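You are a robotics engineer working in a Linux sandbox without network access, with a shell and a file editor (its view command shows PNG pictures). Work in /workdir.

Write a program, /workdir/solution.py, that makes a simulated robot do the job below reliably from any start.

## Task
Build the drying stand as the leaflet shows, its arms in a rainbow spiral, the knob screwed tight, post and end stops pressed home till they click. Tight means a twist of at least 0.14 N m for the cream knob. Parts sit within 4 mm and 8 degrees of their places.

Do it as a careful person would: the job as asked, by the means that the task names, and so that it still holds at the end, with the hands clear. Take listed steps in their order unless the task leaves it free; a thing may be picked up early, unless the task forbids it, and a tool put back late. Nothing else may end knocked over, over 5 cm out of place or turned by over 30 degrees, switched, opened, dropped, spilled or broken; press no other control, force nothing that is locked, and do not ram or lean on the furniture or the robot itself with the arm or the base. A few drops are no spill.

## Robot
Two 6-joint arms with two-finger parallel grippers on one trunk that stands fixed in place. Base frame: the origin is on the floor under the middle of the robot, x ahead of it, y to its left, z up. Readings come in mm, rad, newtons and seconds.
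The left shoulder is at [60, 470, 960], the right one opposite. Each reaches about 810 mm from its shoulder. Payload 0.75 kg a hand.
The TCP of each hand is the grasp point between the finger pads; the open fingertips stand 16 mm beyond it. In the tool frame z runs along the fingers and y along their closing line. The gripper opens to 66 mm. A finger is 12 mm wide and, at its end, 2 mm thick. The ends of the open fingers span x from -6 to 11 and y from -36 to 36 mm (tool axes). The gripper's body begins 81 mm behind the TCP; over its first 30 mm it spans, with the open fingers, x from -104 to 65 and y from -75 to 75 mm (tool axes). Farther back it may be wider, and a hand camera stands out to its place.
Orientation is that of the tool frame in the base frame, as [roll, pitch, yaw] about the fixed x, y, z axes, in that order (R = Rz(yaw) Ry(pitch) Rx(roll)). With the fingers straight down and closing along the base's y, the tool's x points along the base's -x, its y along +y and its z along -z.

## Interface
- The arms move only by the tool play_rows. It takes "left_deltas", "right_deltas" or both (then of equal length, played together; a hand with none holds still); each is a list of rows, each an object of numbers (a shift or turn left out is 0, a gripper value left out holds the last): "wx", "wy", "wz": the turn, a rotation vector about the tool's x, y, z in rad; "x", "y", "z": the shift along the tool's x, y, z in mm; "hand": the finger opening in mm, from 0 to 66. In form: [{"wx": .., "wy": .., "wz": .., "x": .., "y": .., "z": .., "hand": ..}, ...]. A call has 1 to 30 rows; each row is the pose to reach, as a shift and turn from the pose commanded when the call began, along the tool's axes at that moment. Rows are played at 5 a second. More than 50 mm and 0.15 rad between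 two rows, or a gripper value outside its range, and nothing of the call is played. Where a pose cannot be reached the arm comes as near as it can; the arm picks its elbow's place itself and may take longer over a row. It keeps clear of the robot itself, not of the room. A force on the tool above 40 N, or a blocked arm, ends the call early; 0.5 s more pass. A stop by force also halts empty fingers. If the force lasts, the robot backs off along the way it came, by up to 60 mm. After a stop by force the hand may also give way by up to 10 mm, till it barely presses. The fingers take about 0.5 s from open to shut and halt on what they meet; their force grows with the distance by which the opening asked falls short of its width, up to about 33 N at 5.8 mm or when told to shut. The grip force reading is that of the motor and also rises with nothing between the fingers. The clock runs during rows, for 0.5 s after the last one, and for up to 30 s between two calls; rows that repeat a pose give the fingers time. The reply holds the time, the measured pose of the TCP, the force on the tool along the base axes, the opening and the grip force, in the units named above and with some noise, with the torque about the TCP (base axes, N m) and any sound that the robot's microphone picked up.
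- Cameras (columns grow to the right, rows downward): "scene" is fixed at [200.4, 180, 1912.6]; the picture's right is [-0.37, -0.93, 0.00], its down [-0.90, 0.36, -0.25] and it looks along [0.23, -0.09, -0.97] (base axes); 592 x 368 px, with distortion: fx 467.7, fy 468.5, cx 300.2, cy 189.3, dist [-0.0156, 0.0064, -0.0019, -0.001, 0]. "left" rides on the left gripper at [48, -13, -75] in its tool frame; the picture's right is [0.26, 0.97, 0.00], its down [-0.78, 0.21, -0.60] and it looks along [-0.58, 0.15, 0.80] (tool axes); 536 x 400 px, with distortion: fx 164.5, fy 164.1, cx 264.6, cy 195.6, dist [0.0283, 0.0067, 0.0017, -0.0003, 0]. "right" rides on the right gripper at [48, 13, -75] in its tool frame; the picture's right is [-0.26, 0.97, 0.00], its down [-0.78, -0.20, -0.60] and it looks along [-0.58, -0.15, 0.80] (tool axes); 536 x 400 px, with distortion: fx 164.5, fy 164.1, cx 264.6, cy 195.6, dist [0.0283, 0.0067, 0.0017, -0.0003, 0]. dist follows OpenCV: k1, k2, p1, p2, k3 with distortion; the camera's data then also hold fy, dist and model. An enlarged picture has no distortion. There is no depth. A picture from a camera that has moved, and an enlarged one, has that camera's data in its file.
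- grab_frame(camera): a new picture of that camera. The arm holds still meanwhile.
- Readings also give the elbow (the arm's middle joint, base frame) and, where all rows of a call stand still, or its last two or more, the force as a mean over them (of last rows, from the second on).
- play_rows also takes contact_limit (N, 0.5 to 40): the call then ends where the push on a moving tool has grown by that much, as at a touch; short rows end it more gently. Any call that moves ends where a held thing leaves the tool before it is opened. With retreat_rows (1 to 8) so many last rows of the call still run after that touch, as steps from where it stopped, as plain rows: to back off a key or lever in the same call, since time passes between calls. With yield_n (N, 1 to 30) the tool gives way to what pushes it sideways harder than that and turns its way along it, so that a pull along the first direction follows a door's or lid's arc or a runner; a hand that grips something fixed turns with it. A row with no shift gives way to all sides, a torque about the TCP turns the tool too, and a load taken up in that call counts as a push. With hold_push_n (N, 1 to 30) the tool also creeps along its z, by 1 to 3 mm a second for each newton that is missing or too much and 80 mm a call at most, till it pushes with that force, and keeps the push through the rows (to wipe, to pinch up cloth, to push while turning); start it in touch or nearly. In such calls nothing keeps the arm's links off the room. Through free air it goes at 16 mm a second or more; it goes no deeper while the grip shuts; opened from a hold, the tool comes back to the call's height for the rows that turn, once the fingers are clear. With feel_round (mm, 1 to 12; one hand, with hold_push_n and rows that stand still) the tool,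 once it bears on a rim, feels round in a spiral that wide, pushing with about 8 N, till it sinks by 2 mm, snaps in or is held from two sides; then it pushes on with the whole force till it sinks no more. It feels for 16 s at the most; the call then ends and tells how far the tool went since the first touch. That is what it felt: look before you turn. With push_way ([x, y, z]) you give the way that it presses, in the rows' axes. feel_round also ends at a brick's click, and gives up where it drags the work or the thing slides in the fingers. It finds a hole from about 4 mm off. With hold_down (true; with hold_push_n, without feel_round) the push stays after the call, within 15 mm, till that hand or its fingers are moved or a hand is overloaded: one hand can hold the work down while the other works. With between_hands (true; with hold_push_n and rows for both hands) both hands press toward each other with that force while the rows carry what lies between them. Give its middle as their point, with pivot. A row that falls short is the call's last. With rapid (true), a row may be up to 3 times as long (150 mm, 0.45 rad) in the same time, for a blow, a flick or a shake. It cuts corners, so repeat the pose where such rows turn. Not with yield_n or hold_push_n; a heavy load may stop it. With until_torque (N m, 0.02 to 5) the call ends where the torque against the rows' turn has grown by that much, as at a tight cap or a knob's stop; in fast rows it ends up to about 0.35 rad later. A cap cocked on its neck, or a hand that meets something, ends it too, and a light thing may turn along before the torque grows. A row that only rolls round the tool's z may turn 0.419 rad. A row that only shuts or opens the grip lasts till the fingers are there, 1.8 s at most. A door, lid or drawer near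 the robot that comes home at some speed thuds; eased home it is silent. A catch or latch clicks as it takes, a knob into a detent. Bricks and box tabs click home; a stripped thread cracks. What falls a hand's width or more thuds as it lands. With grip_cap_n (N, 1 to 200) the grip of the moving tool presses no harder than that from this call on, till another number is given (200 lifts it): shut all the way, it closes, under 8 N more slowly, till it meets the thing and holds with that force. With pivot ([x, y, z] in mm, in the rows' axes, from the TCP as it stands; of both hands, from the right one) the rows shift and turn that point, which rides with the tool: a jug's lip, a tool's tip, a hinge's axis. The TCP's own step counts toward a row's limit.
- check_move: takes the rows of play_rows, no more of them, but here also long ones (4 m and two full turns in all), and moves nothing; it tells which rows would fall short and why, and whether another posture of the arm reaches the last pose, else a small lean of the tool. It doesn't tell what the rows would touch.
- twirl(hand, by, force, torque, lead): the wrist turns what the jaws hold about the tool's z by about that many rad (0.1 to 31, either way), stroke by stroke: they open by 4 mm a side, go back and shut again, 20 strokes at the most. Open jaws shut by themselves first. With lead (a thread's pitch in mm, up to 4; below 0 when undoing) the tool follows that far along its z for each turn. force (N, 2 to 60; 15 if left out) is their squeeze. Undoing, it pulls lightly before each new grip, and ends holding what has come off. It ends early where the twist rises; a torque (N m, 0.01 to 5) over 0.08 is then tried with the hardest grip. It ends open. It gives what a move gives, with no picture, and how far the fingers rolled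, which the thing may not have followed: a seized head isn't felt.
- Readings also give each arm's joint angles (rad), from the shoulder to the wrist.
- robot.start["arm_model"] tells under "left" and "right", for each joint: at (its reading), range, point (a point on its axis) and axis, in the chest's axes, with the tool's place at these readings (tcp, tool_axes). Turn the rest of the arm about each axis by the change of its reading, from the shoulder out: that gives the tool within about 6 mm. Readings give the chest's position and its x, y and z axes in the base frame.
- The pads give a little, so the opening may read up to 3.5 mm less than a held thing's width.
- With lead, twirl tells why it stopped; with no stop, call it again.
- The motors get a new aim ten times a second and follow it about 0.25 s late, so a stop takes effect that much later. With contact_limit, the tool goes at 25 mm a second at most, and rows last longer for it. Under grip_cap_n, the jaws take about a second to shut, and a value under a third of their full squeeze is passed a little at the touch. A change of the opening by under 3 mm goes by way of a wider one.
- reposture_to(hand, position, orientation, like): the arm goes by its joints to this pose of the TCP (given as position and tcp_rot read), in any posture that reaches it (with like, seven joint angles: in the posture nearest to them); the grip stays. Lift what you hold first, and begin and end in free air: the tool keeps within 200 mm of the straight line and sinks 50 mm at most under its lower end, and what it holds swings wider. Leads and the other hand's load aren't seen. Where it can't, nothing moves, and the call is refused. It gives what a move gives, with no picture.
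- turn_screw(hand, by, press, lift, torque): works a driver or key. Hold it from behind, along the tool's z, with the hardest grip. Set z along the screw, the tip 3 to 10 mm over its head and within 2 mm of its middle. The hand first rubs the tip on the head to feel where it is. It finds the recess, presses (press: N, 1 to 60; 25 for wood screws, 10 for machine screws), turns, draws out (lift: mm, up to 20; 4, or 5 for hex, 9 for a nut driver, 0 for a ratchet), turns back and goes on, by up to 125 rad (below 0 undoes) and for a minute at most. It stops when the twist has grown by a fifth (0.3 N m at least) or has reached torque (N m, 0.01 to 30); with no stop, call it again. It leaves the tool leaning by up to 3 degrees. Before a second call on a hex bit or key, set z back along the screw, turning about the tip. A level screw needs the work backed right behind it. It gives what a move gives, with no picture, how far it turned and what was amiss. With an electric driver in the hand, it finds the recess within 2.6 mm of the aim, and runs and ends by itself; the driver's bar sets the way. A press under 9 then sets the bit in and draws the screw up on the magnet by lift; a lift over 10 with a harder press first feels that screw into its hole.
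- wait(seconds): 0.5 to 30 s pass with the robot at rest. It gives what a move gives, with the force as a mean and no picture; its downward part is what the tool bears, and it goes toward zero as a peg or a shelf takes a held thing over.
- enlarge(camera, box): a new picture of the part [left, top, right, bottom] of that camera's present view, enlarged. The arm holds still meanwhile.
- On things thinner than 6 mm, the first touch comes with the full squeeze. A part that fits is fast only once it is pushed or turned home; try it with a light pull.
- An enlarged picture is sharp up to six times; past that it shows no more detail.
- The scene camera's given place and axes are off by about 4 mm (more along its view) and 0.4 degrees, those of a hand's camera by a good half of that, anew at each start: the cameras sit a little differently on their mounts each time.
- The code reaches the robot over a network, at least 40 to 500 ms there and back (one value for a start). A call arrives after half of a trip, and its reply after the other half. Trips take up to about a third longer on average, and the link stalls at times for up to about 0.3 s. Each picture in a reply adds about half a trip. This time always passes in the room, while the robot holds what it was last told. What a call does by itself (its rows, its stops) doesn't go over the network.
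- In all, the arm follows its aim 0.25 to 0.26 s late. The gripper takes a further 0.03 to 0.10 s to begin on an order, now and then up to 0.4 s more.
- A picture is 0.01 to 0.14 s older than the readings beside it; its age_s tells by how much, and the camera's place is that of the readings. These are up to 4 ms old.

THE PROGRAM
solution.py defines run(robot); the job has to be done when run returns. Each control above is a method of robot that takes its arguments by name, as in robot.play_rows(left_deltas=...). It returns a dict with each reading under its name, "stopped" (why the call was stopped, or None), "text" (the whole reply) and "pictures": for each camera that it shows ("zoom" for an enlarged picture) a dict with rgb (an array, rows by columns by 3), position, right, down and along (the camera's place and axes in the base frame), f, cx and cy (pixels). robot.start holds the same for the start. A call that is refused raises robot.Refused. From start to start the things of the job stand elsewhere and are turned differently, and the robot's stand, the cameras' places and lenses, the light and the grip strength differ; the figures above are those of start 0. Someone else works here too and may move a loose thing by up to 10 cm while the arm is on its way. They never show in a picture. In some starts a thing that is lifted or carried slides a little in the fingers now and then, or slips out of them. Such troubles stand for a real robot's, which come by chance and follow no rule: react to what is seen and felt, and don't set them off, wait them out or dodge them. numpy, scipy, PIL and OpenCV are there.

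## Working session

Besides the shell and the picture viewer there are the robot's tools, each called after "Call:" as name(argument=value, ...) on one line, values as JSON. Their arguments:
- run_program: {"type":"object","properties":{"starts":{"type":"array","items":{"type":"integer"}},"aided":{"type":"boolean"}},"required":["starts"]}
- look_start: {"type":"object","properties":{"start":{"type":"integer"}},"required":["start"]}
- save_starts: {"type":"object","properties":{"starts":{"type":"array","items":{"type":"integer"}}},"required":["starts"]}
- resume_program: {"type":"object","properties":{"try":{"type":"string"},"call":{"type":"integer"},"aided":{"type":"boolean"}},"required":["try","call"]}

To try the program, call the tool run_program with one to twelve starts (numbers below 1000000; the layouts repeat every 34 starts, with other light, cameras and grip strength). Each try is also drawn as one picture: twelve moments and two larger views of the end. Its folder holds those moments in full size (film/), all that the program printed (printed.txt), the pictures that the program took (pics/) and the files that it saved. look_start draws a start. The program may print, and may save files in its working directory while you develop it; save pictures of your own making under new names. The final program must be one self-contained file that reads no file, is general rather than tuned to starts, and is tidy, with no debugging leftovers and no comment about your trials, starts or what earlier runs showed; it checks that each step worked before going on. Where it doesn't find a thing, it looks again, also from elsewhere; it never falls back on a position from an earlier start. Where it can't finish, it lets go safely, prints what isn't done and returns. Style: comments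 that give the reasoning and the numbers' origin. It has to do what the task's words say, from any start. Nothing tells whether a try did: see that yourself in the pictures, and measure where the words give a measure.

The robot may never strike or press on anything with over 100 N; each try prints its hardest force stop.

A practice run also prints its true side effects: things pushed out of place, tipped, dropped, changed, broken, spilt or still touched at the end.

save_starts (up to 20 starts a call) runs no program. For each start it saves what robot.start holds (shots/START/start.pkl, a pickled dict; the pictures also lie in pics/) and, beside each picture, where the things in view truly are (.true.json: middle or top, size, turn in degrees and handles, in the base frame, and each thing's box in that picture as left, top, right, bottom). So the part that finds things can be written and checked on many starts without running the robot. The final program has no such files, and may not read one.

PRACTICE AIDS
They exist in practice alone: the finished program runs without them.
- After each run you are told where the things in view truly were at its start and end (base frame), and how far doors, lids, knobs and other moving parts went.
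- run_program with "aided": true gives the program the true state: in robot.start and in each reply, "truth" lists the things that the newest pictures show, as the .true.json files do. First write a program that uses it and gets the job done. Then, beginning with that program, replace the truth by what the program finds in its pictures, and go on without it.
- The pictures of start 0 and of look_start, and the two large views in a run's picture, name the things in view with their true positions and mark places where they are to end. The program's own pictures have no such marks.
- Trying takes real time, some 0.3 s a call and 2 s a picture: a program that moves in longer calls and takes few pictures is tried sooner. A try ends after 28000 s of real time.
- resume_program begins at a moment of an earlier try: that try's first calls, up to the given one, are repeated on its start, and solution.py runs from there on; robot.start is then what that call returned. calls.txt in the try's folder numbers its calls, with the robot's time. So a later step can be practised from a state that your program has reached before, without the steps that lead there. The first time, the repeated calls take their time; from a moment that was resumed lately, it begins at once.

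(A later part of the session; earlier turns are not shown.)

```bash
cd /workdir; cat src/i_job.py
```

```text
from h_hand import *

# ----------------------------------------------------------------- the job
# Poses of the right hand from which its half of the table is seen from many sides:
# x, y, z in mm, and bearing, tilt and roll in degrees.
LOOKOUTS = [(380, -560, 940, 0, 15, 0), (520, -520, 900, 70, 15, -40), (560, -300, 910, 20, 20, -120),
            (420, -300, 880, -40, 20, -30), (400, -200, 1030, 30, 10, 0), (300, -240, 950, 70, 15, 70),
            (460, -130, 900, -10, 25, 70), (520, -80, 880, 50, 35, 0), (320, -40, 900, 100, 15, 20)]
# Places in the mat's frame round which a part is looked for that the sweep has missed.
SEARCH_PLACES = [(150, 130, 0), (130, 380, 0), (150, -130, 0), (100, -380, 0), (-80, -150, 0), (-80, 250, 0), (0, -620, 0)]
SITE_DISTANCE = 410  # from the right shoulder: there the hand can come down on all six pegs
OVERHANG = 200  # from the post: the stand's arms, and room for the hand beside them
SOCKET_DEPTH = 24.5
HOVER = 25  # mm over its entry from which a part is aimed
# The leaflet's order, and each part's pose over the foot's underside.
ARM_PLACES = [shift(z=103 + HUB_HEIGHT * k) @ turn(2, 60 * DEG * k) for k in range(6)]
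PLACES = {"foot": FLAT, "post": shift(z=BOSS_HEIGHT - SOCKET_DEPTH), "dish": shift(z=BOSS_HEIGHT), "sleeve": shift(z=43),
          **dict(zip(HUES, ARM_PLACES)), "collar": shift(z=211), "knob": shift(z=220),
          **{stop: arm @ shift(ARM_LENGTH, 0, PAD_HEIGHT) for stop, arm in zip(STOPS, ARM_PLACES)}}
# Where the next part first meets one that others are put on.
SPIKES = {"foot": shift(z=BOSS_HEIGHT), "post": shift(z=POST_LENGTH), "arm": shift(ARM_LENGTH, 0, PEG_TOP)}
ALIKE = {"foot": SIXTHS, "post": SIXTHS, "arm": [FLAT]}  # turns that make no difference; others are round


class Job:
    def __init__(self, robot):
        self.robot, self.world = robot, World()
        self.parts, self.site, self.kept_free = self.world.parts, None, []
        self.right, self.left = self.hands = [Hand(robot, side, self.world) for side in ("right", "left")]
        self.sounds = self.left.sounds = self.right.sounds
        self.mishaps = Trouble, robot.Refused, ValueError  # the last from a fit or plan with nothing to go on

    def survey(self):
        """Both hands sweep the table, the left in reverse order so that they don't meet."""
        shots = []
        for stations in zip(LOOKOUTS, LOOKOUTS[::-1]):
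            goals = [hand.rest(hand.solve(hand.own(shift(*s[:3]) @ pointing(*np.multiply(s[3:], DEG)))))
                     for hand, s in zip(self.hands, stations)]
            if not shots:
                for hand, goal in zip(self.hands, goals):
                    hand.reposture(goal)
            count = max(len(between(hand.aim, goal, 0.8)) for hand, goal in zip(self.hands, goals))
            reply = self.robot.play_rows(**{
                hand.side + "_deltas": hand.rows([*np.linspace(hand.aim, goal, count + 1)[1:], goal, goal], 0)
                for hand, goal in zip(self.hands, goals)})
            for hand, goal in zip(self.hands, goals):
                hand.played(reply, goal)
                # The half of the picture that the fingers leave free is also taken enlarged.
                pictures = [hand.snap(box) for box in (None, [28, 0, 284, 191], [252, 0, 508, 191])]
                shots.append((hand, pictures, inv(hand.as_read) @ camera_pose(pictures[0])))
        for hand in self.hands:
            # The tool's angles are read in steps of 0.1 degrees; a mean gives the camera's mount more finely.
            mounts = np.array([mount for owner, _, mount in shots if owner is hand])
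            note("mount", untwist(inv(hand.mount) @ mounts).mean(0) * [1, 1, 1, 1e3, 1e3, 1e3], untwist(inv(hand.mount) @ mounts).std(0) * [1, 1, 1, 1e3, 1e3, 1e3])  # dev
            hand.mount = hand.mount @ twist(untwist(inv(hand.mount) @ mounts).mean(0))
        views = [View(picture, hand) for hand, pictures, _ in shots for picture in pictures]
        note.save("survey", views)  # dev
        self.world.take_stock(self.hands, views)

    def lane(self):
        """The corners of a way for the foot to the bare table right of the mat, and the parts in that way."""
        foot, mat = self.parts["foot"], self.world.mat

        def on_mat(xs, ys):
            return carry(mat, np.reshape([(x, y, 0) for x in xs for y in ys], (-1, 3)))

        sites = on_mat(range(-100, 200, 20), range(-620, -540, 25)) if self.site is None else self.site[None, :3, 3]
        reach = np.linalg.norm(sites[:, :2] - SHOULDER["right"][:2], axis=1)
        sites, reach = sites[abs(reach - SITE_DISTANCE) < 55], reach[abs(reach - SITE_DISTANCE) < 55]
        here = carry(inv(mat), foot.pose[:3, 3])[0]
        firsts = np.r_[foot.pose[None, :3, 3], on_mat(range(-100, 101, 10), np.arange(-160, here[1], 40))]
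        seconds = on_mat(range(-100, 101, 10), [-400]) if here[1] > -380 else foot.pose[None, :3, 3]
        things = [p for p in self.parts.values() if p is not foot and p.state == "loose"]

        def leg(a, b):
            """For each pair of ends: the length, and each thing's distance from the foot's rim."""
            a, b = a[:, None, None], b[None, :, None]
            points = (a + np.linspace(0, 1, 25)[:, None] * (b - a)) * [1, 1, 0] + [0, 0, MAT_TOP + 3]
            gaps = [p.shape.distance(carry(inv(p.pose), points)).min(-1) - 70 for p in things]
            return np.linalg.norm(b - a, axis=-1)[..., 0], np.stack(gaps, -1)

        (one, gap1), (two, gap2), (three, gap3) = leg(foot.pose[None, :3, 3], firsts), leg(firsts, seconds), leg(seconds, sites)
        gaps = np.minimum(np.minimum(gap1[0, :, None], gap2)[:, :, None], gap3)
        crowding = sum(np.maximum(1 - p.shape.distance(carry(inv(p.pose), sites)) / OVERHANG, 0) for p in things)
        fixed = np.array([p.kind in ("cradle", "post") for p in things])
        trouble = np.where(gaps < np.where(fixed, 8, 12), np.where(fixed, 50, 1), np.maximum(25 - gaps, 0) / 40)
        costs = (trouble.sum(-1) + ((one[0, :, None] + two)[:, :, None] + three) / 500
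                 + ((reach - SITE_DISTANCE) / 60) ** 2 / 2 + 2 * crowding)
        i, j, k = np.unravel_index(costs.argmin(), costs.shape)
        self.site = shift(*sites[k, :2], TABLE_TOP)
        return (np.array([foot.pose[:3, 3], firsts[i], seconds[j], sites[k]]),
                [p for p, gap, stays in zip(things, gaps[i, j, k], fixed) if gap < 12 and not stays])

    def base_of(self, part):
        """The part that this one is put on."""
        if part.kind == "stop":
            return self.parts[list(HUES)[STOPS.index(part.name)]]
        return self.parts["foot" if part.kind == "post" else "post"]

    def seats(self, part):
        """The poses that the part may have in the stand, and the height from which it is aimed."""
        base = self.base_of(part)
        foot = base.pose @ inv(PLACES[base.name]) if base.state == "fitted" else self.site
        entry = (foot @ PLACES[base.name] @ SPIKES[base.kind])[2, 3]
        seat = foot @ PLACES[part.name]
        return seat @ np.array(ALIKE.get(part.kind, AROUND)), entry - seat[2, 3] + HOVER

    def free_spots(self, part):
        """Poses on the mat or right of it in which the part would lie as usual, with room for the fingers."""
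        x, y = np.meshgrid(np.arange(-170, 300, 20), np.arange(-690, 200, 20))
        turns = AROUND[::2] if part.kind in ("arm", "post") else [FLAT]
        places = carry(self.world.mat, np.c_[x.ravel(), y.ravel(), 0 * x.ravel()])
        places = places[np.linalg.norm(places[:, :2] - SHOULDER["right"][:2], axis=1) < 720]
        spots = shift(*places[:, :2].T, self.world.floor(*places[:, :2].T))
        spots = (spots[:, None] @ turns @ RESTS[part.kind][0][0]).reshape(-1, 4, 4)
        points = carry(spots, part.shape.edges[::len(part.shape.edges) // 40, :3])
        things = [*self.world.others(part), (Scenery(), self.world.mat), *self.kept_free]
        gap = np.min([shape.distance(carry(inv(pose), points)).min(1) for shape, pose in things], axis=0)
        inside, (x, y, _) = self.world.inside_mat(points[..., 0], points[..., 1]), carry(inv(self.world.mat), points).T
        on_table = (inside.max(1) < -8) & (y.max(0) < -430) & (y.min(0) > -715) & (x.min(0) > -165)
        keep = (gap > 14) & ((inside.min(1) > 3) | on_table)
        from_site = np.linalg.norm(points[keep, :, :2] - self.site[:2, 3], axis=2).mean(1)
        return spots[keep], np.maximum(1 - (gap[keep] - 14) / 25, 0) / 2 + np.maximum(1 - from_site / (1.4 * OVERHANG), 0) * 4

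    def relay(self, part, goals, rise):
        """A hand and a spot to which it can bring the part, such that the right hand can go on from there."""
        spots, costs = self.free_spots(part)
        costs = costs + self.right.ease(part, spots, goals, rise)
        best = None
        for hand in self.hands:
            reach = np.linalg.norm(spots[:, :2, 3] - SHOULDER[hand.side][:2], axis=1)
            first = np.argsort(costs + (np.maximum(reach - 520, 0) / 80) ** 2)[:40]
            turns = [FLAT] if part.kind in ("arm", "post") else AROUND[::2]
            tried, weights = (spots[first, None] @ turns).reshape(-1, 4, 4), np.repeat(costs[first], len(turns))
            for _ in range(5):
                plan = hand.plan(part, tried, LIFT, cost=weights, seating=False)
                if not plan or best and plan[0] > best[1][0]:
                    break
                if self.right.plan(part, goals, rise, start=plan[2]):
                    best = hand, plan, tried, weights
                    break
                weights[np.linalg.norm(tried[:, :3, 3] - plan[2][:3, 3], axis=1) < 10] = np.inf
        return best

    def turn_round(self, part):
        """The like for a toppled part that can't be stood up from where it lies: it is first laid
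        at an easy reach with its top towards the right shoulder, but 55 degrees off, for the wrist's sake."""
        spots, costs = self.free_spots(part)
        x, y = (SHOULDER["right"][:2] - spots[:, :2, 3]).T
        spots = spots @ turn(2, np.arctan2(y, x) + 55 * DEG) @ shift(-part.shape.middle[2]) @ RESTS[part.kind][-1][0]
        costs = costs + ((np.hypot(x, y) - 540) / 60) ** 2
        first = np.argsort(costs)[:12]
        tried, weights = (spots[first, None] @ AROUND).reshape(-1, 4, 4), np.repeat(costs[first], len(AROUND))
        for hand in self.hands:
            plan = hand.plan(part, tried, LIFT, cost=weights, seating=False)
            if plan:
                return hand, plan, tried, weights
        return None

    def fetch(self, part):
        """Get the part into the right hand, held so that it can be brought to its seat."""
        goals, rise = self.seats(part)
        if self.right.load is part and self.right.plan(part, goals, rise):
            return
        for _ in range(4):
            self.ready(part)
            plan = self.right.plan(part, goals, rise)
            relay = None if plan and plan[0] < 4 else self.relay(part, goals, rise)
            note("fetch", part.name, plan and plan[0], relay and (relay[0].side, round(relay[1][0], 1)))  # dev
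            if plan and (not relay or plan[0] < relay[1][0] + 2):
                self.call(self.right)
                return self.right.take(part, plan[1])
            if not relay and part.kind in ("sleeve", "knob", "stop") and lean(part.pose) > 45 * DEG:
                relay = self.turn_round(part)
            if not relay:
                break
            self.shift_part(part, *relay)
        raise Trouble(f"the {part.name} is out of reach")

    def shift_part(self, part, hand, plan, spots, costs):
        self.call(hand)
        hand.take(part, plan[1])
        hand.put(spots, costs)

    def set_aside(self, part):
        relay = self.relay(part, *self.seats(part))
        if not relay:
            raise Trouble(f"no place is free for the {part.name}")
        self.shift_part(part, *relay)

    def clear_site(self):
        """Move the parts away that the growing stand would bar the hand from."""
        stand = []
        for part in map(self.parts.get, list(PLACES)[1:]):
            goals, rise = self.seats(part)
            if part.state == "loose" and np.linalg.norm(part.middle[:2] - self.site[:2, 3]) < OVERHANG + 60:
                plan = self.right.plan(part, goals, rise, more=stand)
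                if not plan or plan[0] > 3:
                    self.set_aside(part)
            stand += [(part.shape, goals[0])] * (part.kind == "arm" or part.kind == "post")

    def call(self, hand):
        """Let this hand have the table to itself."""
        for other in self.hands:
            if other is not hand and np.abs(other.q - other.solve(other.own(PARKED))).max() > 0.1:
                other.park()

    def slide_foot(self, corners):
        """One leg of the foot's way, as long as one grip allows; by the right hand if it can."""
        foot = self.parts["foot"]
        way = next((c - corners[0] for c in corners[1:] if np.hypot(*(c - corners[0])[:2]) > 25), corners[-1] - corners[0])
        length = np.hypot(*way[:2]) + 1e-6
        for limit, hand, share in itertools.product((2.5, 6), self.hands, (1, 0.7, 0.45, 0.25)):
            place = corners[0] + way * min(1, 300 / length) * share
            place[2] = self.world.floor(*place[:2])
            turns = np.arange(-60, 61, 15) * DEG
            goals = shift(*place) @ turn(2, heading(foot.pose) + turns)
            plan = hand.plan(foot, goals, 0, cost=(turns / (70 * DEG)) ** 2)
            if plan and plan[0] < limit:
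                note("slide", hand.side, plan[0], corners[0], place)  # dev
                self.call(hand)
                hand.grab(foot, plan[1])
                hand.drag(plan[2])
                hand.let_go("loose")
                foot.pose = shift(*foot.pose[:2, 3], self.world.floor(*foot.pose[:2, 3])) @ turn(2, heading(foot.pose))
                hand.look_at(foot, [], 4)
                return hand.read_socket(foot)
        raise Trouble("the foot is out of reach")

    def place_foot(self):
        """The foot is too heavy to carry and stands too far off to build on it, so it is slid."""
        foot = self.parts["foot"]
        for _ in range(20):
            self.ready(*(p for p in self.parts.values() if p.pose is not None or p is foot))
            corners, in_lane = self.lane()
            note("lane", corners[:, :2], [p.name for p in in_lane])  # dev
            lane = Shape().block(95, 50, corners[-1, :2])
            for a, b in itertools.pairwise(corners[:, :2]):
                lane.block(80, 50, a, b)
            self.kept_free = [(lane, shift(z=TABLE_TOP))]
            off = inv(self.site) @ foot.pose
            if in_lane:
                self.set_aside(in_lane[0])
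            elif np.hypot(*off[:2, 3]) > 25:
                self.slide_foot(corners)
            else:
                self.site, foot.state = foot.pose, "fitted"
                self.kept_free = [(Shape().block(OVERHANG, 50), foot.pose)]
                return self.clear_site()
        raise Trouble("the foot doesn't get to its place")

    def ready(self, *parts):
        """Empty both hands, and find these parts if they are lost."""
        for hand in self.hands:
            if hand.load:
                hand.put(*self.spots_for(hand, hand.load))
        for part in parts:
            if part.state == "lost":
                self.look_for(part)
            if part.kind != "foot":  # seen sunk in the table, a part would seem to leave the fingers no room
                x, y, z = carry(part.pose, part.shape.edges[:, :3]).T
                part.pose = shift(z=max(np.max(self.world.floor(x, y) - z), 0)) @ part.pose

    def spots_for(self, hand, part):
        spots, costs = self.free_spots(part)
        first = np.argsort(costs + np.linalg.norm(spots[:, :2, 3] - hand.tool()[:2, 3], axis=1) / 200)[:150]
        turns = [FLAT] if part.kind in ("arm", "post") else AROUND[::2]
        return (spots[first, None] @ turns).reshape(-1, 4, 4), np.repeat(costs[first], len(turns))

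    def look_for(self, part):
        """Look for a part round where it was last seen, and then all over the table."""
        places = [(place, 270) for place in carry(self.world.mat, SEARCH_PLACES)]
        if part.pose is not None:
            last = np.r_[part.middle[:2], MAT_TOP]
            places = [(last, 200), (last, 320), *sorted(places, key=lambda p: np.linalg.norm(p[0] - last))]
        cradle, views = self.parts["cradle"], []
        for place, distance in places:
            hand = self.left if place[1] > 30 else self.right
            self.call(hand)
            views = views[-12:] + hand.look_round(place, distance)
            note.save("search", views)  # dev
            region = place[:2] - 1.2 * distance, place[:2] + 1.2 * distance
            if part.kind == "post":  # it may have gone along with its cradle
                state, cradle.state = cradle.state, "lost"
                self.world.search(views, ["cradle"], region)
                cradle.state = state if cradle.state == "lost" else "loose"
            self.world.search(views, [part.kind], region)
            if part.state != "lost":
                return
        raise Trouble(f"the {part.name} is nowhere to be seen")

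    def persist(self, step, *arguments):
        """Try a step till it works. Each try begins from what is then known, and late ones with a new grasp."""
        for failures in range(8):
            self.right.whim = self.left.whim = 2.0 * (failures > 1)
            try:
                if failures in (3, 6):
                    self.ready()
                return step(*arguments)
            except self.mishaps as why:
                note("TROUBLE", why if isinstance(why, Trouble) else __import__("traceback").format_exc())  # dev
                last = why
                for hand in self.hands:
                    hand.back_off()
        raise Trouble(last)
```

```bash
cd /workdir; cat src/g_planning.py src/h_hand.py
```

```text
from f_world import *

# ---------------------------------------------------------------- planning


def box_points(low, high, step=12):
    axes = [np.linspace(a, b, int(np.ceil((b - a) / step)) + 1) for a, b in zip(low, high)]
    points = np.stack(np.meshgrid(*axes), -1).reshape(-1, 3)
    return points[((points == low) | (points == high)).any(1)]


@functools.cache
def hand_points(side, opening):
    """Points all over a hand, in the tool's frame, and the room that each is to have (mm)."""
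    heights = np.linspace(FINGER[-1, 0], FINGER[0, 0] - 1.5, 18)
    finger = finger_points(np.array([np.interp(heights, FINGER[::-1, 0], c) for c in FINGER[::-1].T]).T, opening)
    points = np.concatenate([
        finger, finger * [1, -1, 1],
        box_points((-20, -75, -103), (27, 75, -70)),  # rail
        box_points((-104, -25, -133), (-20, 25, -88)),  # the big camera on its bracket
        box_points((41, 4, -96), (62, 22, -74)) * [1, 1 if side == "right" else -1, 1],  # the small one
        box_points((-40, -30, -220), (30, 30, -103), 20)])  # motor and wrist
    return points, np.interp(points[:, 2], [-70, 10], [6, 0])


def pinch(height, depth, aside, tilt):
    """Fingers on an upright thing: depth mm from their tips they pass its axis at about this height,
    but their lower corner stays 2 mm over its underside. Tilted, they may be set aside, away from the floor."""
    aside *= np.clip(tilt / (20 * DEG), -1, 1)
    height = max(height, 2 + depth * np.cos(tilt) + (8 - abs(aside)) * abs(np.sin(tilt)))
    return shift(z=height) @ pointing(0, tilt) @ shift(-aside, 0, depth - 16)


def grasps(places, holds, tilts, liked):
    """All tool poses in a part's frame for these places, holds (height, depth, aside) and tilts, and how
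    much each is disliked. Further holds are shallow ones, for a part that is hard to get at."""
    tilts = np.array(tilts) * DEG
    poses = np.array(places)[:, None] @ np.array([pinch(*hold, tilt) for hold in holds for tilt in tilts])
    dislike = np.add.outer(2.0 * np.arange(len(holds)), ((tilts - liked * DEG) / (35 * DEG)) ** 2)
    return poses.reshape(-1, 4, 4), np.tile(dislike.ravel(), len(places))


def askew(angle, rise, dislike):
    """Grasps on an arm's bar with the hand leaning sideways, so much higher up as that takes."""
    places = [shift(46, 0, 7 + rise) @ half @ turn(0, way * angle) @ shift(z=-7) for half in HALVES for way in (-1, 1)]
    poses, dislikes = grasps(places, [(7, 5, 4)], range(-20, 25, 10), 0)
    return poses, dislikes + dislike


AROUND = turn(2, np.arange(0, 360, 15) * DEG)
SIXTHS, HALVES = AROUND[::4], AROUND[::12]
SMALL_TILTS, BIG_TILTS = range(-50, 55, 5), [t for t in range(-90, 95, 5) if abs(t) >= 40]
LEVEL_TILTS = -90, -70, 70, 90  # for a small part that has toppled
ON_BAR = grasps([shift(x) @ half for x in (42, 50, 58) for half in HALVES], [(7, 5, 4)], SMALL_TILTS, -10)
# The width between the fingers, and the grasps. A positive tilt has the camera underneath.
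WIDTHS = {"foot": 34, "post": 14, "dish": 3, "sleeve": 26, "arm": 8, "collar": 30, "knob": 33, "stop": 19}
GRASPS = {
    "foot": grasps(AROUND, [(31.5, 10, 0)], SMALL_TILTS, 10),
    "post": grasps(AROUND[::2], [(68, 10, 0), (68, 3, 4)], BIG_TILTS, 60),
    "dish": grasps([t @ shift(y=y) for t in AROUND for y in (-55, 55)], [(11, 6, 4)], SMALL_TILTS, 20),
    "sleeve": grasps(AROUND, [(42, 12, 0), (51, 5, 4)], range(-90, 95, 5), 40),
    "arm": ON_BAR,
    "collar": grasps(AROUND, [(5, 3, 4)], SMALL_TILTS, 0),
    "knob": grasps(AROUND, [(14, 11, 0), (15, 4, 4)], [*SMALL_TILTS, *LEVEL_TILTS], 0),
    "stop": grasps(AROUND, [(11, 8, 0), (12, 4, 4), (12, 3, 0)], [*SMALL_TILTS, *LEVEL_TILTS], 0),
}
# At the stand, the knob is turned by the wrist's roll, and the camera has to see under a stop.
SEATING = {**GRASPS, "sleeve": grasps(AROUND, [(42, 12, 0)], range(-90, 95, 5), 40),
           "knob": grasps(AROUND, [(14, 11, 0)], [0], 0), "stop": grasps(AROUND, [(11, 8, 0)], range(0, 45, 5), 15)}
# An arm that lies close along the robot's platform is taken with the hand leaning away sideways.
GRASPS["arm"] = tuple(map(np.concatenate, zip(ON_BAR, askew(12 * DEG, 2.5, 3), askew(24 * DEG, 4.5, 6))))
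STAND_OFF = 65  # mm from which a part is looked at before the fingers go round it
LIFT = 45
SIGHT = np.array([-0.17, 0, 0.985])  # from the camera, well clear of the fingertips
# The robot's own platform, as check_move outlines it: short of it, an arm halts of its own accord.
PLATFORM = Shape().block(60, 830, (125, -590), (125, 590))


class Planner(Arm):
    """An arm that knows the room it needs."""

    def __init__(self, robot, side, world):
        super().__init__(robot, side)
        self.world = world
        self.load, self.grip = None, None  # the part that is held, and its pose in the tool's frame
        self.whim, self.chance = 0.0, np.random.default_rng(0)

    def whims(self, count):
        """Chance costs for so many choices, lest a step that has failed be tried the same way again."""
        return self.whim * self.chance.random(count)

    def room(self, q, opening, things, load=()):
        """For each set of readings, the least room (mm) that hand, forearm and load have to spare."""
        q = np.atleast_2d(q)
        points, needs = hand_points(self.side, round(opening))
        points, needs = np.r_[points, np.reshape(load, (-1, 3))], np.r_[needs, np.zeros(len(load)), [45] * 8]
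        frames = shift(*SHOULDER[self.side]) @ links(q)
        elbow, wrist = frames[2:4, :, None, :3, 3]
        to_platform = PLATFORM.distance(carry(frames[6], points[::3])).min(1) - 6
        points = np.concatenate([carry(self.tool(q), points),
                                 elbow + np.linspace(0, 1, 8)[:, None] * (wrist - elbow)], 1)
        spare = points[..., 2] - self.world.floor(points[..., 0], points[..., 1]) - needs
        least = np.minimum(np.minimum(spare.min(1), to_platform), 40)
        for shape, pose in things if self.world.mat is None else [(self.world.scenery, self.world.mat), *things]:
            near = shape.distance(carry(inv(pose), points[:, ::25].reshape(-1, 3))).reshape(len(q), -1).min(1) < 100
            if near.any():
                least[near] = np.minimum(least[near], (shape.distance(carry(inv(pose), points[near])) - needs).min(1))
        return least

    def outline(self):
        """Points of the load, in the tool's frame."""
        return carry(self.grip, self.load.shape.edges[::12, :3]) if self.load else ()

    def strain(self, q):
        """How awkward postures are: near a joint's end, stretched out, or with the wrist straight."""
        soft = np.array([20, 18, 25, 60, 20, 30]) * DEG
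        nearness = np.maximum(1 - np.minimum(q - LOWEST, HIGHEST - q) / soft, 0)
        return np.nan_to_num((nearness ** 2).sum(-1) * 3 + 0.1 * q[..., 5] ** 2, nan=np.inf)

    def raised(self, pose, height):
        """The pose lifted, and drawn in a little, as the reach shrinks with the height."""
        inwards = SHOULDER[self.side][:2] - pose[..., :2, 3]
        inwards *= 0.2 * height / np.linalg.norm(inwards, axis=-1, keepdims=True)
        return shift(inwards[..., 0], inwards[..., 1], height) @ pose

    def taking(self, poses):
        """Readings (on the last axis but one) for taking hold at these tool poses: before, there, after."""
        return self.solve(np.stack([poses @ shift(z=-STAND_OFF), poses, self.raised(poses, LIFT)], -3))

    def giving(self, poses, rise):
        """The same for coming down by rise mm to these tool poses and backing away."""
        return self.solve(np.stack([shift(z=rise) @ poses, poses, poses @ shift(z=-40)], -3))

    def spare(self, q, part, things):
        """The room along the way through these readings, with the fingers open for the part."""
        return self.room(np.concatenate([np.linspace(q[0], q[1], 5), np.linspace(q[1], q[2], 3)[1:]]),
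                         WIDTHS[part.kind] + 16, things).min()

    def plan(self, part, goals, rise, start=None, cost=0.0, more=(), seating=True):
        """The best way to bring the part to one of the goals, from start or as it is held.
        Returns (cost, grasp, goal), or None."""
        held = start is None and self.load is part
        start = part.pose if start is None else start
        holds, dislike = (inv(self.grip)[None], np.zeros(1)) if held else (SEATING if seating else GRASPS)[part.kind]
        things = [*self.world.others(part), *more]
        taking = self.taking(start @ holds)
        costs = dislike + (0 if held else self.strain(taking).max(-1) + self.whims(len(holds)))
        able = np.nonzero(np.isfinite(costs))[0]
        giving = np.concatenate([self.giving(some[:, None] @ holds[able], rise)
                                 for some in np.array_split(np.array(goals), len(goals) // 16 + 1)])
        costs = costs[able] + (cost + self.whims(len(goals)))[:, None] + np.array([self.strain(q).max(-1) for q in giving])
        known = {}

        def tightness(q, pose):
            key = tuple(np.round(q[1], 3))
            if key not in known:
                spare = min(self.spare(q, part, things), self.clear_of(part, pose, q[1]))
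                # A part that has slid in the fingers has to go on all the same, even if they brush the mat.
                known[key] = np.inf if spare < (-6 if held else -1) else max(2 - spare, 0) / 2
            return known[key]

        best = None
        for g, k in zip(*np.unravel_index(np.argsort(costs, axis=None), costs.shape)):
            total = costs[g, k]
            if total >= (best[0] if best else np.inf):
                break
            total += 0 if held else tightness(taking[able[k]], start)
            total += tightness(giving[g, k], goals[g]) if total < np.inf else 0
            if total < (best[0] if best else np.inf):
                best = total, holds[able[k]], goals[g]
        return best

    def ease(self, part, starts, goals, rise):
        """The least strain with which the part could be brought to a goal from each start, room aside."""
        holds, dislike = SEATING[part.kind]
        costs = dislike + np.min([self.strain(self.giving(goal @ holds, rise)).max(-1) for goal in goals], axis=0)
        able = np.argsort(costs)[:len(costs) // 2]
        near = np.linalg.norm(starts[:, :2, 3] - SHOULDER[self.side][:2], axis=1) < 760
        ease = np.full(len(starts), np.inf)
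        for some in np.array_split(np.nonzero(near)[0], 20):
            ease[some] = (costs[able] + self.strain(self.solve(starts[some, None] @ holds[able]))).min(1)
        return ease

    def clear_of(self, part, pose, q):
        """The room between a part and the hand that holds it, the fingers apart."""
        points, needs = hand_points(self.side, WIDTHS[part.kind])
        body = points[:, 2] < -69
        return (part.shape.distance(carry(inv(pose) @ self.tool(q), points[body])) - needs[body]).min()

    def vantages(self, point, distance, count):
        """Up to so many readings at which the camera sees the point past the fingers, from unlike sides."""
        turns = pointing(np.arange(0, 360, 20)[:, None] * DEG, np.arange(-30, 61, 15) * DEG).reshape(-1, 4, 4)
        q = self.solve(shift(*point) @ turns @ shift(*-self.mount[:3, 3] - distance * SIGHT))
        sights, things, chosen = turns[:, :3, :3] @ SIGHT, self.world.others(), []
        costs = self.strain(q) + 0.3 * np.nan_to_num(np.abs(q - self.q).sum(1)) + 4 * (1 + sights[:, 2])
        while len(chosen) < count and np.isfinite(costs.min()):
            k = costs.argmin()
            costs[k] = np.inf
            if self.room(q[k], self.opening, things, self.outline())[0] > 15:
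                chosen.append(q[k])
                costs += 4 * np.exp(-np.sum((sights - sights[k]) ** 2, 1) / 0.15) + turns[:, :3, 0] @ turns[k, :3, 0]
        return chosen

    def route(self, goal, opening):
        """Readings to pass on the way to the goal: straight if there is room, else over the top,
        and from under the stand's arms by a step aside before that."""
        things, load = self.world.others(), self.outline()

        def spare(a, b):
            path = np.r_[[a], between(a, b, 0.3)]
            return path, self.room(path, opening, things, load)

        def free(a, b, effort):
            """Is b reached from a without coming much closer to anything? At the last, 2 mm must do."""
            if not np.all((b >= np.minimum(a, LOWEST)) & (b <= np.maximum(a, HIGHEST))):
                return False
            room = spare(a, b)[1]
            return room.min() >= min(room[0] - 1.5, max(room[0] / 2, 8), 15 if effort < 3 else 2)

        def ups(q, steps, effort):
            for back, height in steps:
                ways = self.solve(self.raised(self.tool(q) @ shift(z=-back), height)), q - [0, height / 500, 0, 0, 0, 0]
                yield from itertools.islice((way for way in ways if free(q, way, effort)), 1)

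        def ways_out(q, effort):
            steps = (0, 50), (0, 110), (60, 0), (60, 80), (0, 180), (60, 170), (0, 260)
            ways = [[], *([up] for up in ups(q, steps if effort else (), effort))]
            if effort > 1:
                asides = [*(q + angle * np.eye(6)[joint] for joint in (0, 3, 4) for angle in (-0.5, -0.3, -0.15, 0.15, 0.3, 0.5)),
                          *(self.solve(shift(*far * way[:3, 0]) @ self.tool(q)) for far in (25, 70, 140) for way in AROUND[::3])]
                ways += [[aside, up] for aside in asides if free(q, aside, effort) for up in ups(aside, steps[4::2], effort)]
            return ways

        best = (-np.inf, [])
        for effort in range(4):
            ways = itertools.product(ways_out(self.q, effort), ways_out(goal, effort))
            for out, back in sorted(ways, key=lambda w: np.abs(np.diff([self.q, *w[0], *w[1][::-1], goal], axis=0)).sum())[:300]:
                path, room = spare([self.q, *out][-1], [goal, *back][-1])
                # The arm trails its aim, so the room has to grow with the distance from both ends.
                places = carry(self.tool(path), [(0, 0, 0), (-100, 0, -100)])
                ends = [np.linalg.norm(places - places[k], axis=2).max(1) for k in (0, -1)]
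                wanted = np.minimum(22, np.minimum(room[0] + 0.1 * ends[0], room[-1] + 0.1 * ends[1]) - 1.5)
                corners = [*out, *back[::-1], goal]
                if np.all(room >= wanted):
                    return corners
                best = max(best, (room.min(), corners), key=lambda b: b[0])
            if best[0] > (np.inf, 10, 2, 0)[effort]:
                break
        if best[0] < 0:
            raise Trouble("no free way for the hand")
        return best[1]
from g_planning import *

# ------------------------------------------------- moving, looking, holding
PARKED = shift(330, -560, 1050) @ pointing(-20 * DEG, 0)  # for the right hand
MIRROR = np.diag([1.0, -1, 1, 1])


class Hand(Planner):
    def __init__(self, robot, side, world):
        super().__init__(robot, side, world)
        self.wide = View(robot.start["pictures"][side], self)
< truncated lines 263-266 >
...self.side == "right" else MIRROR @ pose @ MIRROR

    def move(self, path, opening=None, free=True, **options):
        if not np.isfinite(path).all():
            raise Trouble("a pose is out of reach")
        moved = np.abs(path[-1] - self.q) > 3 * FRICTION
        stopped = self.follow(path, opening, **options)
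        note("   move", self.side, len(path), (path[-1] - self.q) * 1000, "bias", self.bias * 1000, self.force)  # dev
        self.checked(stopped)
        if free:
            self.bias += 0.4 * moved * np.clip(path[-1] - self.q, -0.03, 0.03)

    def travel(self, goal, opening=None):
        """Go to these readings by a free way, halting at its corners so as not to cut them."""
        if not np.isfinite(goal).all():
            raise Trouble("a pose is out of reach")
        self.renew_aim()
        corners = self.route(goal, max(self.opening, opening or 0))
        self.move(np.concatenate([[*between(a, b, 0.7 if self.load else 0.9), b]
                                  for a, b in itertools.pairwise([self.q, *corners])]), opening)
        self.renew_aim()

    def renew_aim(self):
        """Rows count from the last aim, so a guessed one spoils all later moves. In free air it is set outright."""
        if self.guessed and self.room(self.q, self.opening, self.world.others(), self.outline())[0] > 20:
            with contextlib.suppress(self.robot.Refused):
                before = self.q  # dev
                self.reposture(self.q + SAG * levers(self.q))
                note("   renewed", (self.q - before) * 1000, self.force)  # dev

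    def glide(self, pose, step=10, **options):
        """Go to a tool pose in a straight line, step mm a row."""
        now = self.tool()
        way = untwist(inv(now) @ pose)
        rows = int(max(np.linalg.norm(way[:3]) / step, np.linalg.norm(way[3:]) / 0.08)) + 1
        self.move(self.solve(np.array([now @ twist(way * (k + 1) / rows) for k in range(rows)])), **options)

    def nudge(self, way, point):
        """Shift a point of the tool by a few mm with the three big joints. They move in jerks of
        1 to 2 mm, so the aims go 80 % of the way; a joint that is to stay is eased. The wrist
        jerks by 3 mm and is left alone."""
        step = np.linalg.solve(jacobian(self.q, point)[:3, :3], way)
        sense, lag = np.sign(step) * (np.abs(step) > 0.0009), (self.aim - self.rest(self.q))[:3]
        lead = np.where(sense == 0, 0.7 * lag, sense * np.maximum(0.8 * FRICTION[:3], sense * lag) + 0.8 * step)
        self.checked(self.play([self.aim + np.r_[lead - lag, 0, 0, 0]] * 2))

    def settle(self, pose, point, tolerance):
        """Bring a point of the tool to where this pose has it, unless something is in the way."""
        for _ in range(7):
            miss = (carry(pose, point) - carry(self.tool(), point))[0]
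            note("   settle", miss, self.force)  # dev
            if np.hypot(*miss[:2]) < tolerance and abs(miss[2]) < max(tolerance, 1.3):
                return
            self.nudge(np.clip(miss, -6, 6), point)
            if np.linalg.norm(self.force) > 16:  # friction alone reads up to 13 N
                note("   blocked", self.force)  # dev
                return self.ease_off()

    def ease_off(self):
        """Take most of the lead out of the three big joints."""
        self.checked(self.play([self.aim - 0.7 * self.felt_lag() * [1, 1, 1, 0, 0, 0]]))

    def centre(self, pose):
        """Bring the open fingers evenly round what they are to close on, and ease the joints."""
        across = self.tool()[:3, 1]
        for _ in range(6):
            miss = (carry(pose, TIP) - carry(self.tool(), TIP))[0] @ across
            note("   centre", miss, self.force)  # dev
            if abs(miss) < 0.45:
                break
            self.nudge(miss * across, TIP)
        self.ease_off()
        note("   centred", (carry(pose, TIP) - carry(self.tool(), TIP))[0] @ across, self.force)  # dev

    def overreach(self, point):
        """How far (mm) the aim lies beyond the tool, friction apart: it presses with some 1.5 N a mm."""
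        lag = self.aim - self.rest(self.q)
        return jacobian(self.q, point)[:3] @ (lag - np.clip(lag, -FRICTION, FRICTION))

    def checked(self, stopped):
        part = self.load
        if part and (self.opening < WIDTHS[part.kind] / 2 - 1 or "left the tool" in (stopped or "")):
            self.load, part.state, part.pose = None, "lost", self.tool() @ self.grip
            raise Trouble(f"the {part.name} slipped from the fingers")
        if stopped:
            raise Trouble(f"the {self.side} hand was stopped: {stopped}")

    def fingers(self, opening, force=200):
        """Open or shut the fingers; with a limit on their force they take a second."""
        self.play([self.aim] * (3 if force == 200 else 6), opening, grip_cap_n=force)

    def push(self, force):
        """Press down with this force, of which the joints' friction keeps back some 4 N."""
        aim = self.rest(self.q) + self.lag(self.q, -force * UP, TIP)
        self.checked(self.play([np.r_[aim[:5], self.aim[5]]] * 2))

    def back_off(self):
        """Get away from whatever a failed step has left the hand close to."""
        try:
            if self.load and self.load.kind == "foot":
                return self.let_go("loose")
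            if self.shut and not self.load and self.opening > 1.5:  # they are on something that is to stay
                self.fingers(min(self.opening + 16, 66))
            if self.room(self.q, self.opening, self.world.others(), self.outline())[0] < 20 or self.tool()[2, 3] < 790:
                self.glide(shift(z=30) @ self.tool() if self.load else self.tool() @ shift(z=-40), 8)
        except (Trouble, self.robot.Refused):
            self.play([self.rest(self.q)])

    def park(self):
        self.travel(self.solve(self.own(PARKED)), 0)

    def picture(self, points=None):
        """A picture enlarged round these points, or of the whole view."""
        return View(self.snap(None if points is None else self.box_round(points)), self)

    def box_round(self, points):
        pixels, size = self.wide.pixels(carry(inv(self.tool() @ self.lens()), points)), self.wide.size
        low, high = np.clip(pixels.min(0), 0, size), np.clip(pixels.max(0), 0, size)
        half = size / 2 * np.clip(((high - low) / size).max(), 1 / 6, 0.9)
        middle = np.clip((low + high) / 2, half, size - half)
        return np.r_[middle - half, middle + half].round().astype(int).tolist()

    def snap(self, box=None):
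        reply = self.robot.enlarge(camera=self.side, box=box) if box else self.robot.grab_frame(camera=self.side)
        self.listen(reply)
        return reply["pictures"]["zoom" if box else self.side]

    def sees(self, tool, points):
        """Would the camera see these points from this tool pose, past the fingers and their load?"""
        camera = tool @ self.lens()
        near = carry(inv(camera), points)
        screens = [(fingers_shape(self.opening), tool)] + ([(self.load.shape, tool @ self.grip)] if self.load else [])
        return (self.wide.within(self.wide.pixels(near), 8).all() and near[:, 2].min() > 15
                and not any(shape.hides(carry(inv(pose), points), (inv(pose) @ camera)[:3, 3]).any() for shape, pose in screens))

    def look_round(self, place, distance, count=3):
        """Pictures of a place's surroundings from several sides."""
        views = []
        for q in self.vantages(place, distance, count):
            self.travel(q, None if self.load else 0)
            views += [self.picture(), self.picture(ball(place, 0.5 * distance))]
        return views

    def look_at(self, part, views, search=3.0, flat=False):
        """Take one more picture of a part that is not held, and fit its pose to all of them.
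        One picture tells little of height and lean; a part known to lie flat keeps them."""
        views.append(self.picture(ball(part.middle, part.shape.radius + 2 * search + 2)))
        tip, free = 0.01 + 0.25 / part.shape.radius, np.array([1, 1, 0.1, 0.1, 0.1, 1]) if flat else 1
        motion, share, last = refine(views, [(part.shape, part.pose)], shift(*part.middle),
                                     np.array([4, 4, 2, tip, tip, 0.06]) * free,
                                     np.array([1, 1, 0.5, 0.003, 0.003, 0.01]) * free * search,
                                     self.world.others(part, around=part.middle))
        note("  look_at", part.name, share, last, carry(motion, part.middle)[0] - part.middle, untwist(motion)[3:] / DEG)  # dev
        note.picture(views[-1], [(part.shape, motion @ part.pose)], part.name)  # dev
        if last < SEEN:  # pictures from unlike postures may disagree by 2 mm, so the last is also tried alone
            last = refine(views[-1:], [(part.shape, motion @ part.pose)], shift(*part.middle), [2, 2, 2, 0.02, 0.02, 0.03],
                          [1, 1, 1, 0.003, 0.003, 0.01], self.world.others(part, around=part.middle))[1]
            note("  alone", last)  # dev
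        if last < SEEN:
            part.state = "lost"
            raise Trouble(f"the {part.name} is not where it was")
        part.pose = motion @ part.pose

    def close_in(self, part, grasp, opening, tolerance=1.5):
        """Bring the open fingers round a part, looking at it again and again on the way in."""
        views = []
        self.travel(self.solve(part.pose @ grasp @ shift(z=-STAND_OFF)), opening)
        self.look_at(part, views)
        self.glide(part.pose @ grasp @ shift(z=-28))
        self.look_at(part, views, 1.5)
        self.glide(part.pose @ grasp, 6, free=False)
        self.settle(part.pose @ grasp, TIP, tolerance)
        self.look_at(part, views, 1.0)

    def grab(self, part, grasp):
        width = WIDTHS[part.kind]
        self.close_in(part, grasp, width + 20, 3 if part.kind == "foot" else 1.5)
        self.fingers(0)
        note("  closed", self.opening)  # dev
        if not width - 5 < self.opening < width + 3 or self.opening < 0.3:
            self.fingers(width + 20)
            raise Trouble(f"the fingers missed the {part.name}")
        self.load, part.state, self.grip = part, "held", inv(self.tool()) @ part.pose
        if part.kind == "arm":  # the pads have set its bar square
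            self.grip = self.grip @ shift(z=8) @ turn(0, np.arctan(self.grip[1, 2] / self.grip[1, 1])) @ shift(z=-8)
            grasp = shift(grasp[0, 3])
        self.grip[1, 3] -= (self.grip @ grasp)[1, 3]  # the fingers have centred it

    def take(self, part, grasp):
        self.grab(part, grasp)
        self.glide(self.raised(self.tool(), LIFT), 8)
        self.check_hold()

    def drag(self, goal):
        """Slide the held foot straight to the goal. That takes some 12 N. The aim leads by half of
        it, as the foot slips on in jerks; what is still missing then is added."""
        now = self.tool() @ self.grip
        way, angle = goal[:3, 3] - now[:3, 3], wrap(heading(goal) - heading(now))
        length = np.hypot(*way[:2]) + 1e-6
        shares = np.linspace(0, 1, int(max(length / 10, abs(angle) / 0.04)) + 2)
        path = self.solve(shift(*np.outer(way, shares)) @ shift(*now[:3, 3]) @ turn(2, angle * shares)
                          @ shift(*-now[:3, 3]) @ self.tool())
        self.move(path + self.lag(path, np.r_[way[:2] / length * 6, 3], TIP), free=False)
        missing = (goal - self.tool() @ self.grip)[:2, 3] @ way[:2] / length
        note("   drag", way, angle / DEG, self.force, self.opening, missing)  # dev
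        if missing > 6:
            more = self.solve(shift(*way / length * min(missing, 25)) @ self.tool()) - self.q
            self.play(self.aim + np.outer([0.3, 0.6, 0.9, 0.9], np.nan_to_num(more)))
        self.play([self.rest(self.q)] * 2)

    def read_socket(self, foot):
        """Find how the foot's hexagon is turned, from a close picture of it."""
        middle = carry(foot.pose, [0, 0, BOSS_HEIGHT])[0]
        view = self.picture(ball(middle, 24))
        fits = []
        for pose in foot.pose @ turn(2, np.arange(-24, 25, 12) * DEG):
            motion, share, _ = refine([view], [(SHAPES["socket"], pose)], shift(*middle), [2, 2, 0.5, 1e-3, 1e-3, 0.2],
                                      [1, 1, 0.2, 0, 0, 0.08])
            fits.append((share, motion @ pose))
        share, pose = max(fits, key=lambda f: f[0])
        note("  socket", [(round(s, 2), round(heading(p) / DEG, 1)) for s, p in fits])  # dev
        note.picture(view, [(SHAPES["socket"], pose)], "socket")  # dev
        foot.pose = foot.pose @ turn(2, heading(inv(foot.pose) @ pose))

    def check_hold(self):
        """See how the part sits in the fingers. It may have slid or swung between the pads."""
        part, tool = self.load, self.tool()
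        view = self.picture(ball(carry(tool @ self.grip, part.shape.edges[::9, :3]), 8))
        slips = [FLAT, *(shift(*TIP) @ twist([x, 0, z, 0, swing * DEG, 0]) @ shift(*-TIP)
                         for x, z, swing in ((0, 4, 0), (-4, 0, 0), (4, 0, 0), (0, 0, -10), (0, 0, 10), (0, 8, 0),
                                             (0, 0, -22), (0, 0, 22)))]
        motion, share, _ = best_of([view], [(part.shape, tool @ self.grip)], tool @ slips @ inv(tool), tool @ shift(*TIP),
                                   [2, 1.5, 2, 0.02, 0.06, 0.02], [1.5, 1.5, 1.5, 0.01, 0.03, 0.01],
                                   self.world.others(around=tool[:3, 3]))
        note("  hold", part.name, share, untwist(inv(tool) @ motion @ tool) / [1, 1, 1, DEG, DEG, DEG], self.opening)  # dev
        note.picture(view, [(part.shape, motion @ tool @ self.grip)], "hold")  # dev
        if share > SEEN:
            self.grip = inv(tool) @ motion @ tool @ self.grip
        part.pose = tool @ self.grip

    def let_go(self, state):
        """Ease off, open the fingers and draw them back."""
        part = self.load
        part.pose, part.state, self.load = self.tool() @ self.grip, state, None
        self.fingers(WIDTHS[part.kind] + 14)
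        self.glide(self.tool() @ shift(z=-40), 8)

    def put(self, goals, cost=0.0):
        """Set the held part down on the table in one of these poses."""
        part = self.load
        plan = self.plan(part, goals, LIFT, cost=cost)
        if not plan:
            raise Trouble(f"no place is in reach for the {part.name}")
        self.travel(self.solve(shift(z=LIFT) @ plan[2] @ inv(self.grip)))
        self.check_hold()
        self.glide(shift(z=7) @ plan[2] @ inv(self.grip))
        self.glide(shift(z=-2) @ plan[2] @ inv(self.grip), 3, free=False)
        self.let_go("loose")
        part.pose = plan[2]
        self.look_at(part, [], flat=True)


TIP = np.array([0.0, 0.0, 10.0])  # the middle of the pads


def ball(points, radius):
    """Points that span the room within radius of the given ones."""
    return (np.atleast_2d(points)[:, None] + radius * np.r_[np.eye(3), -np.eye(3)]).reshape(-1, 3)
```

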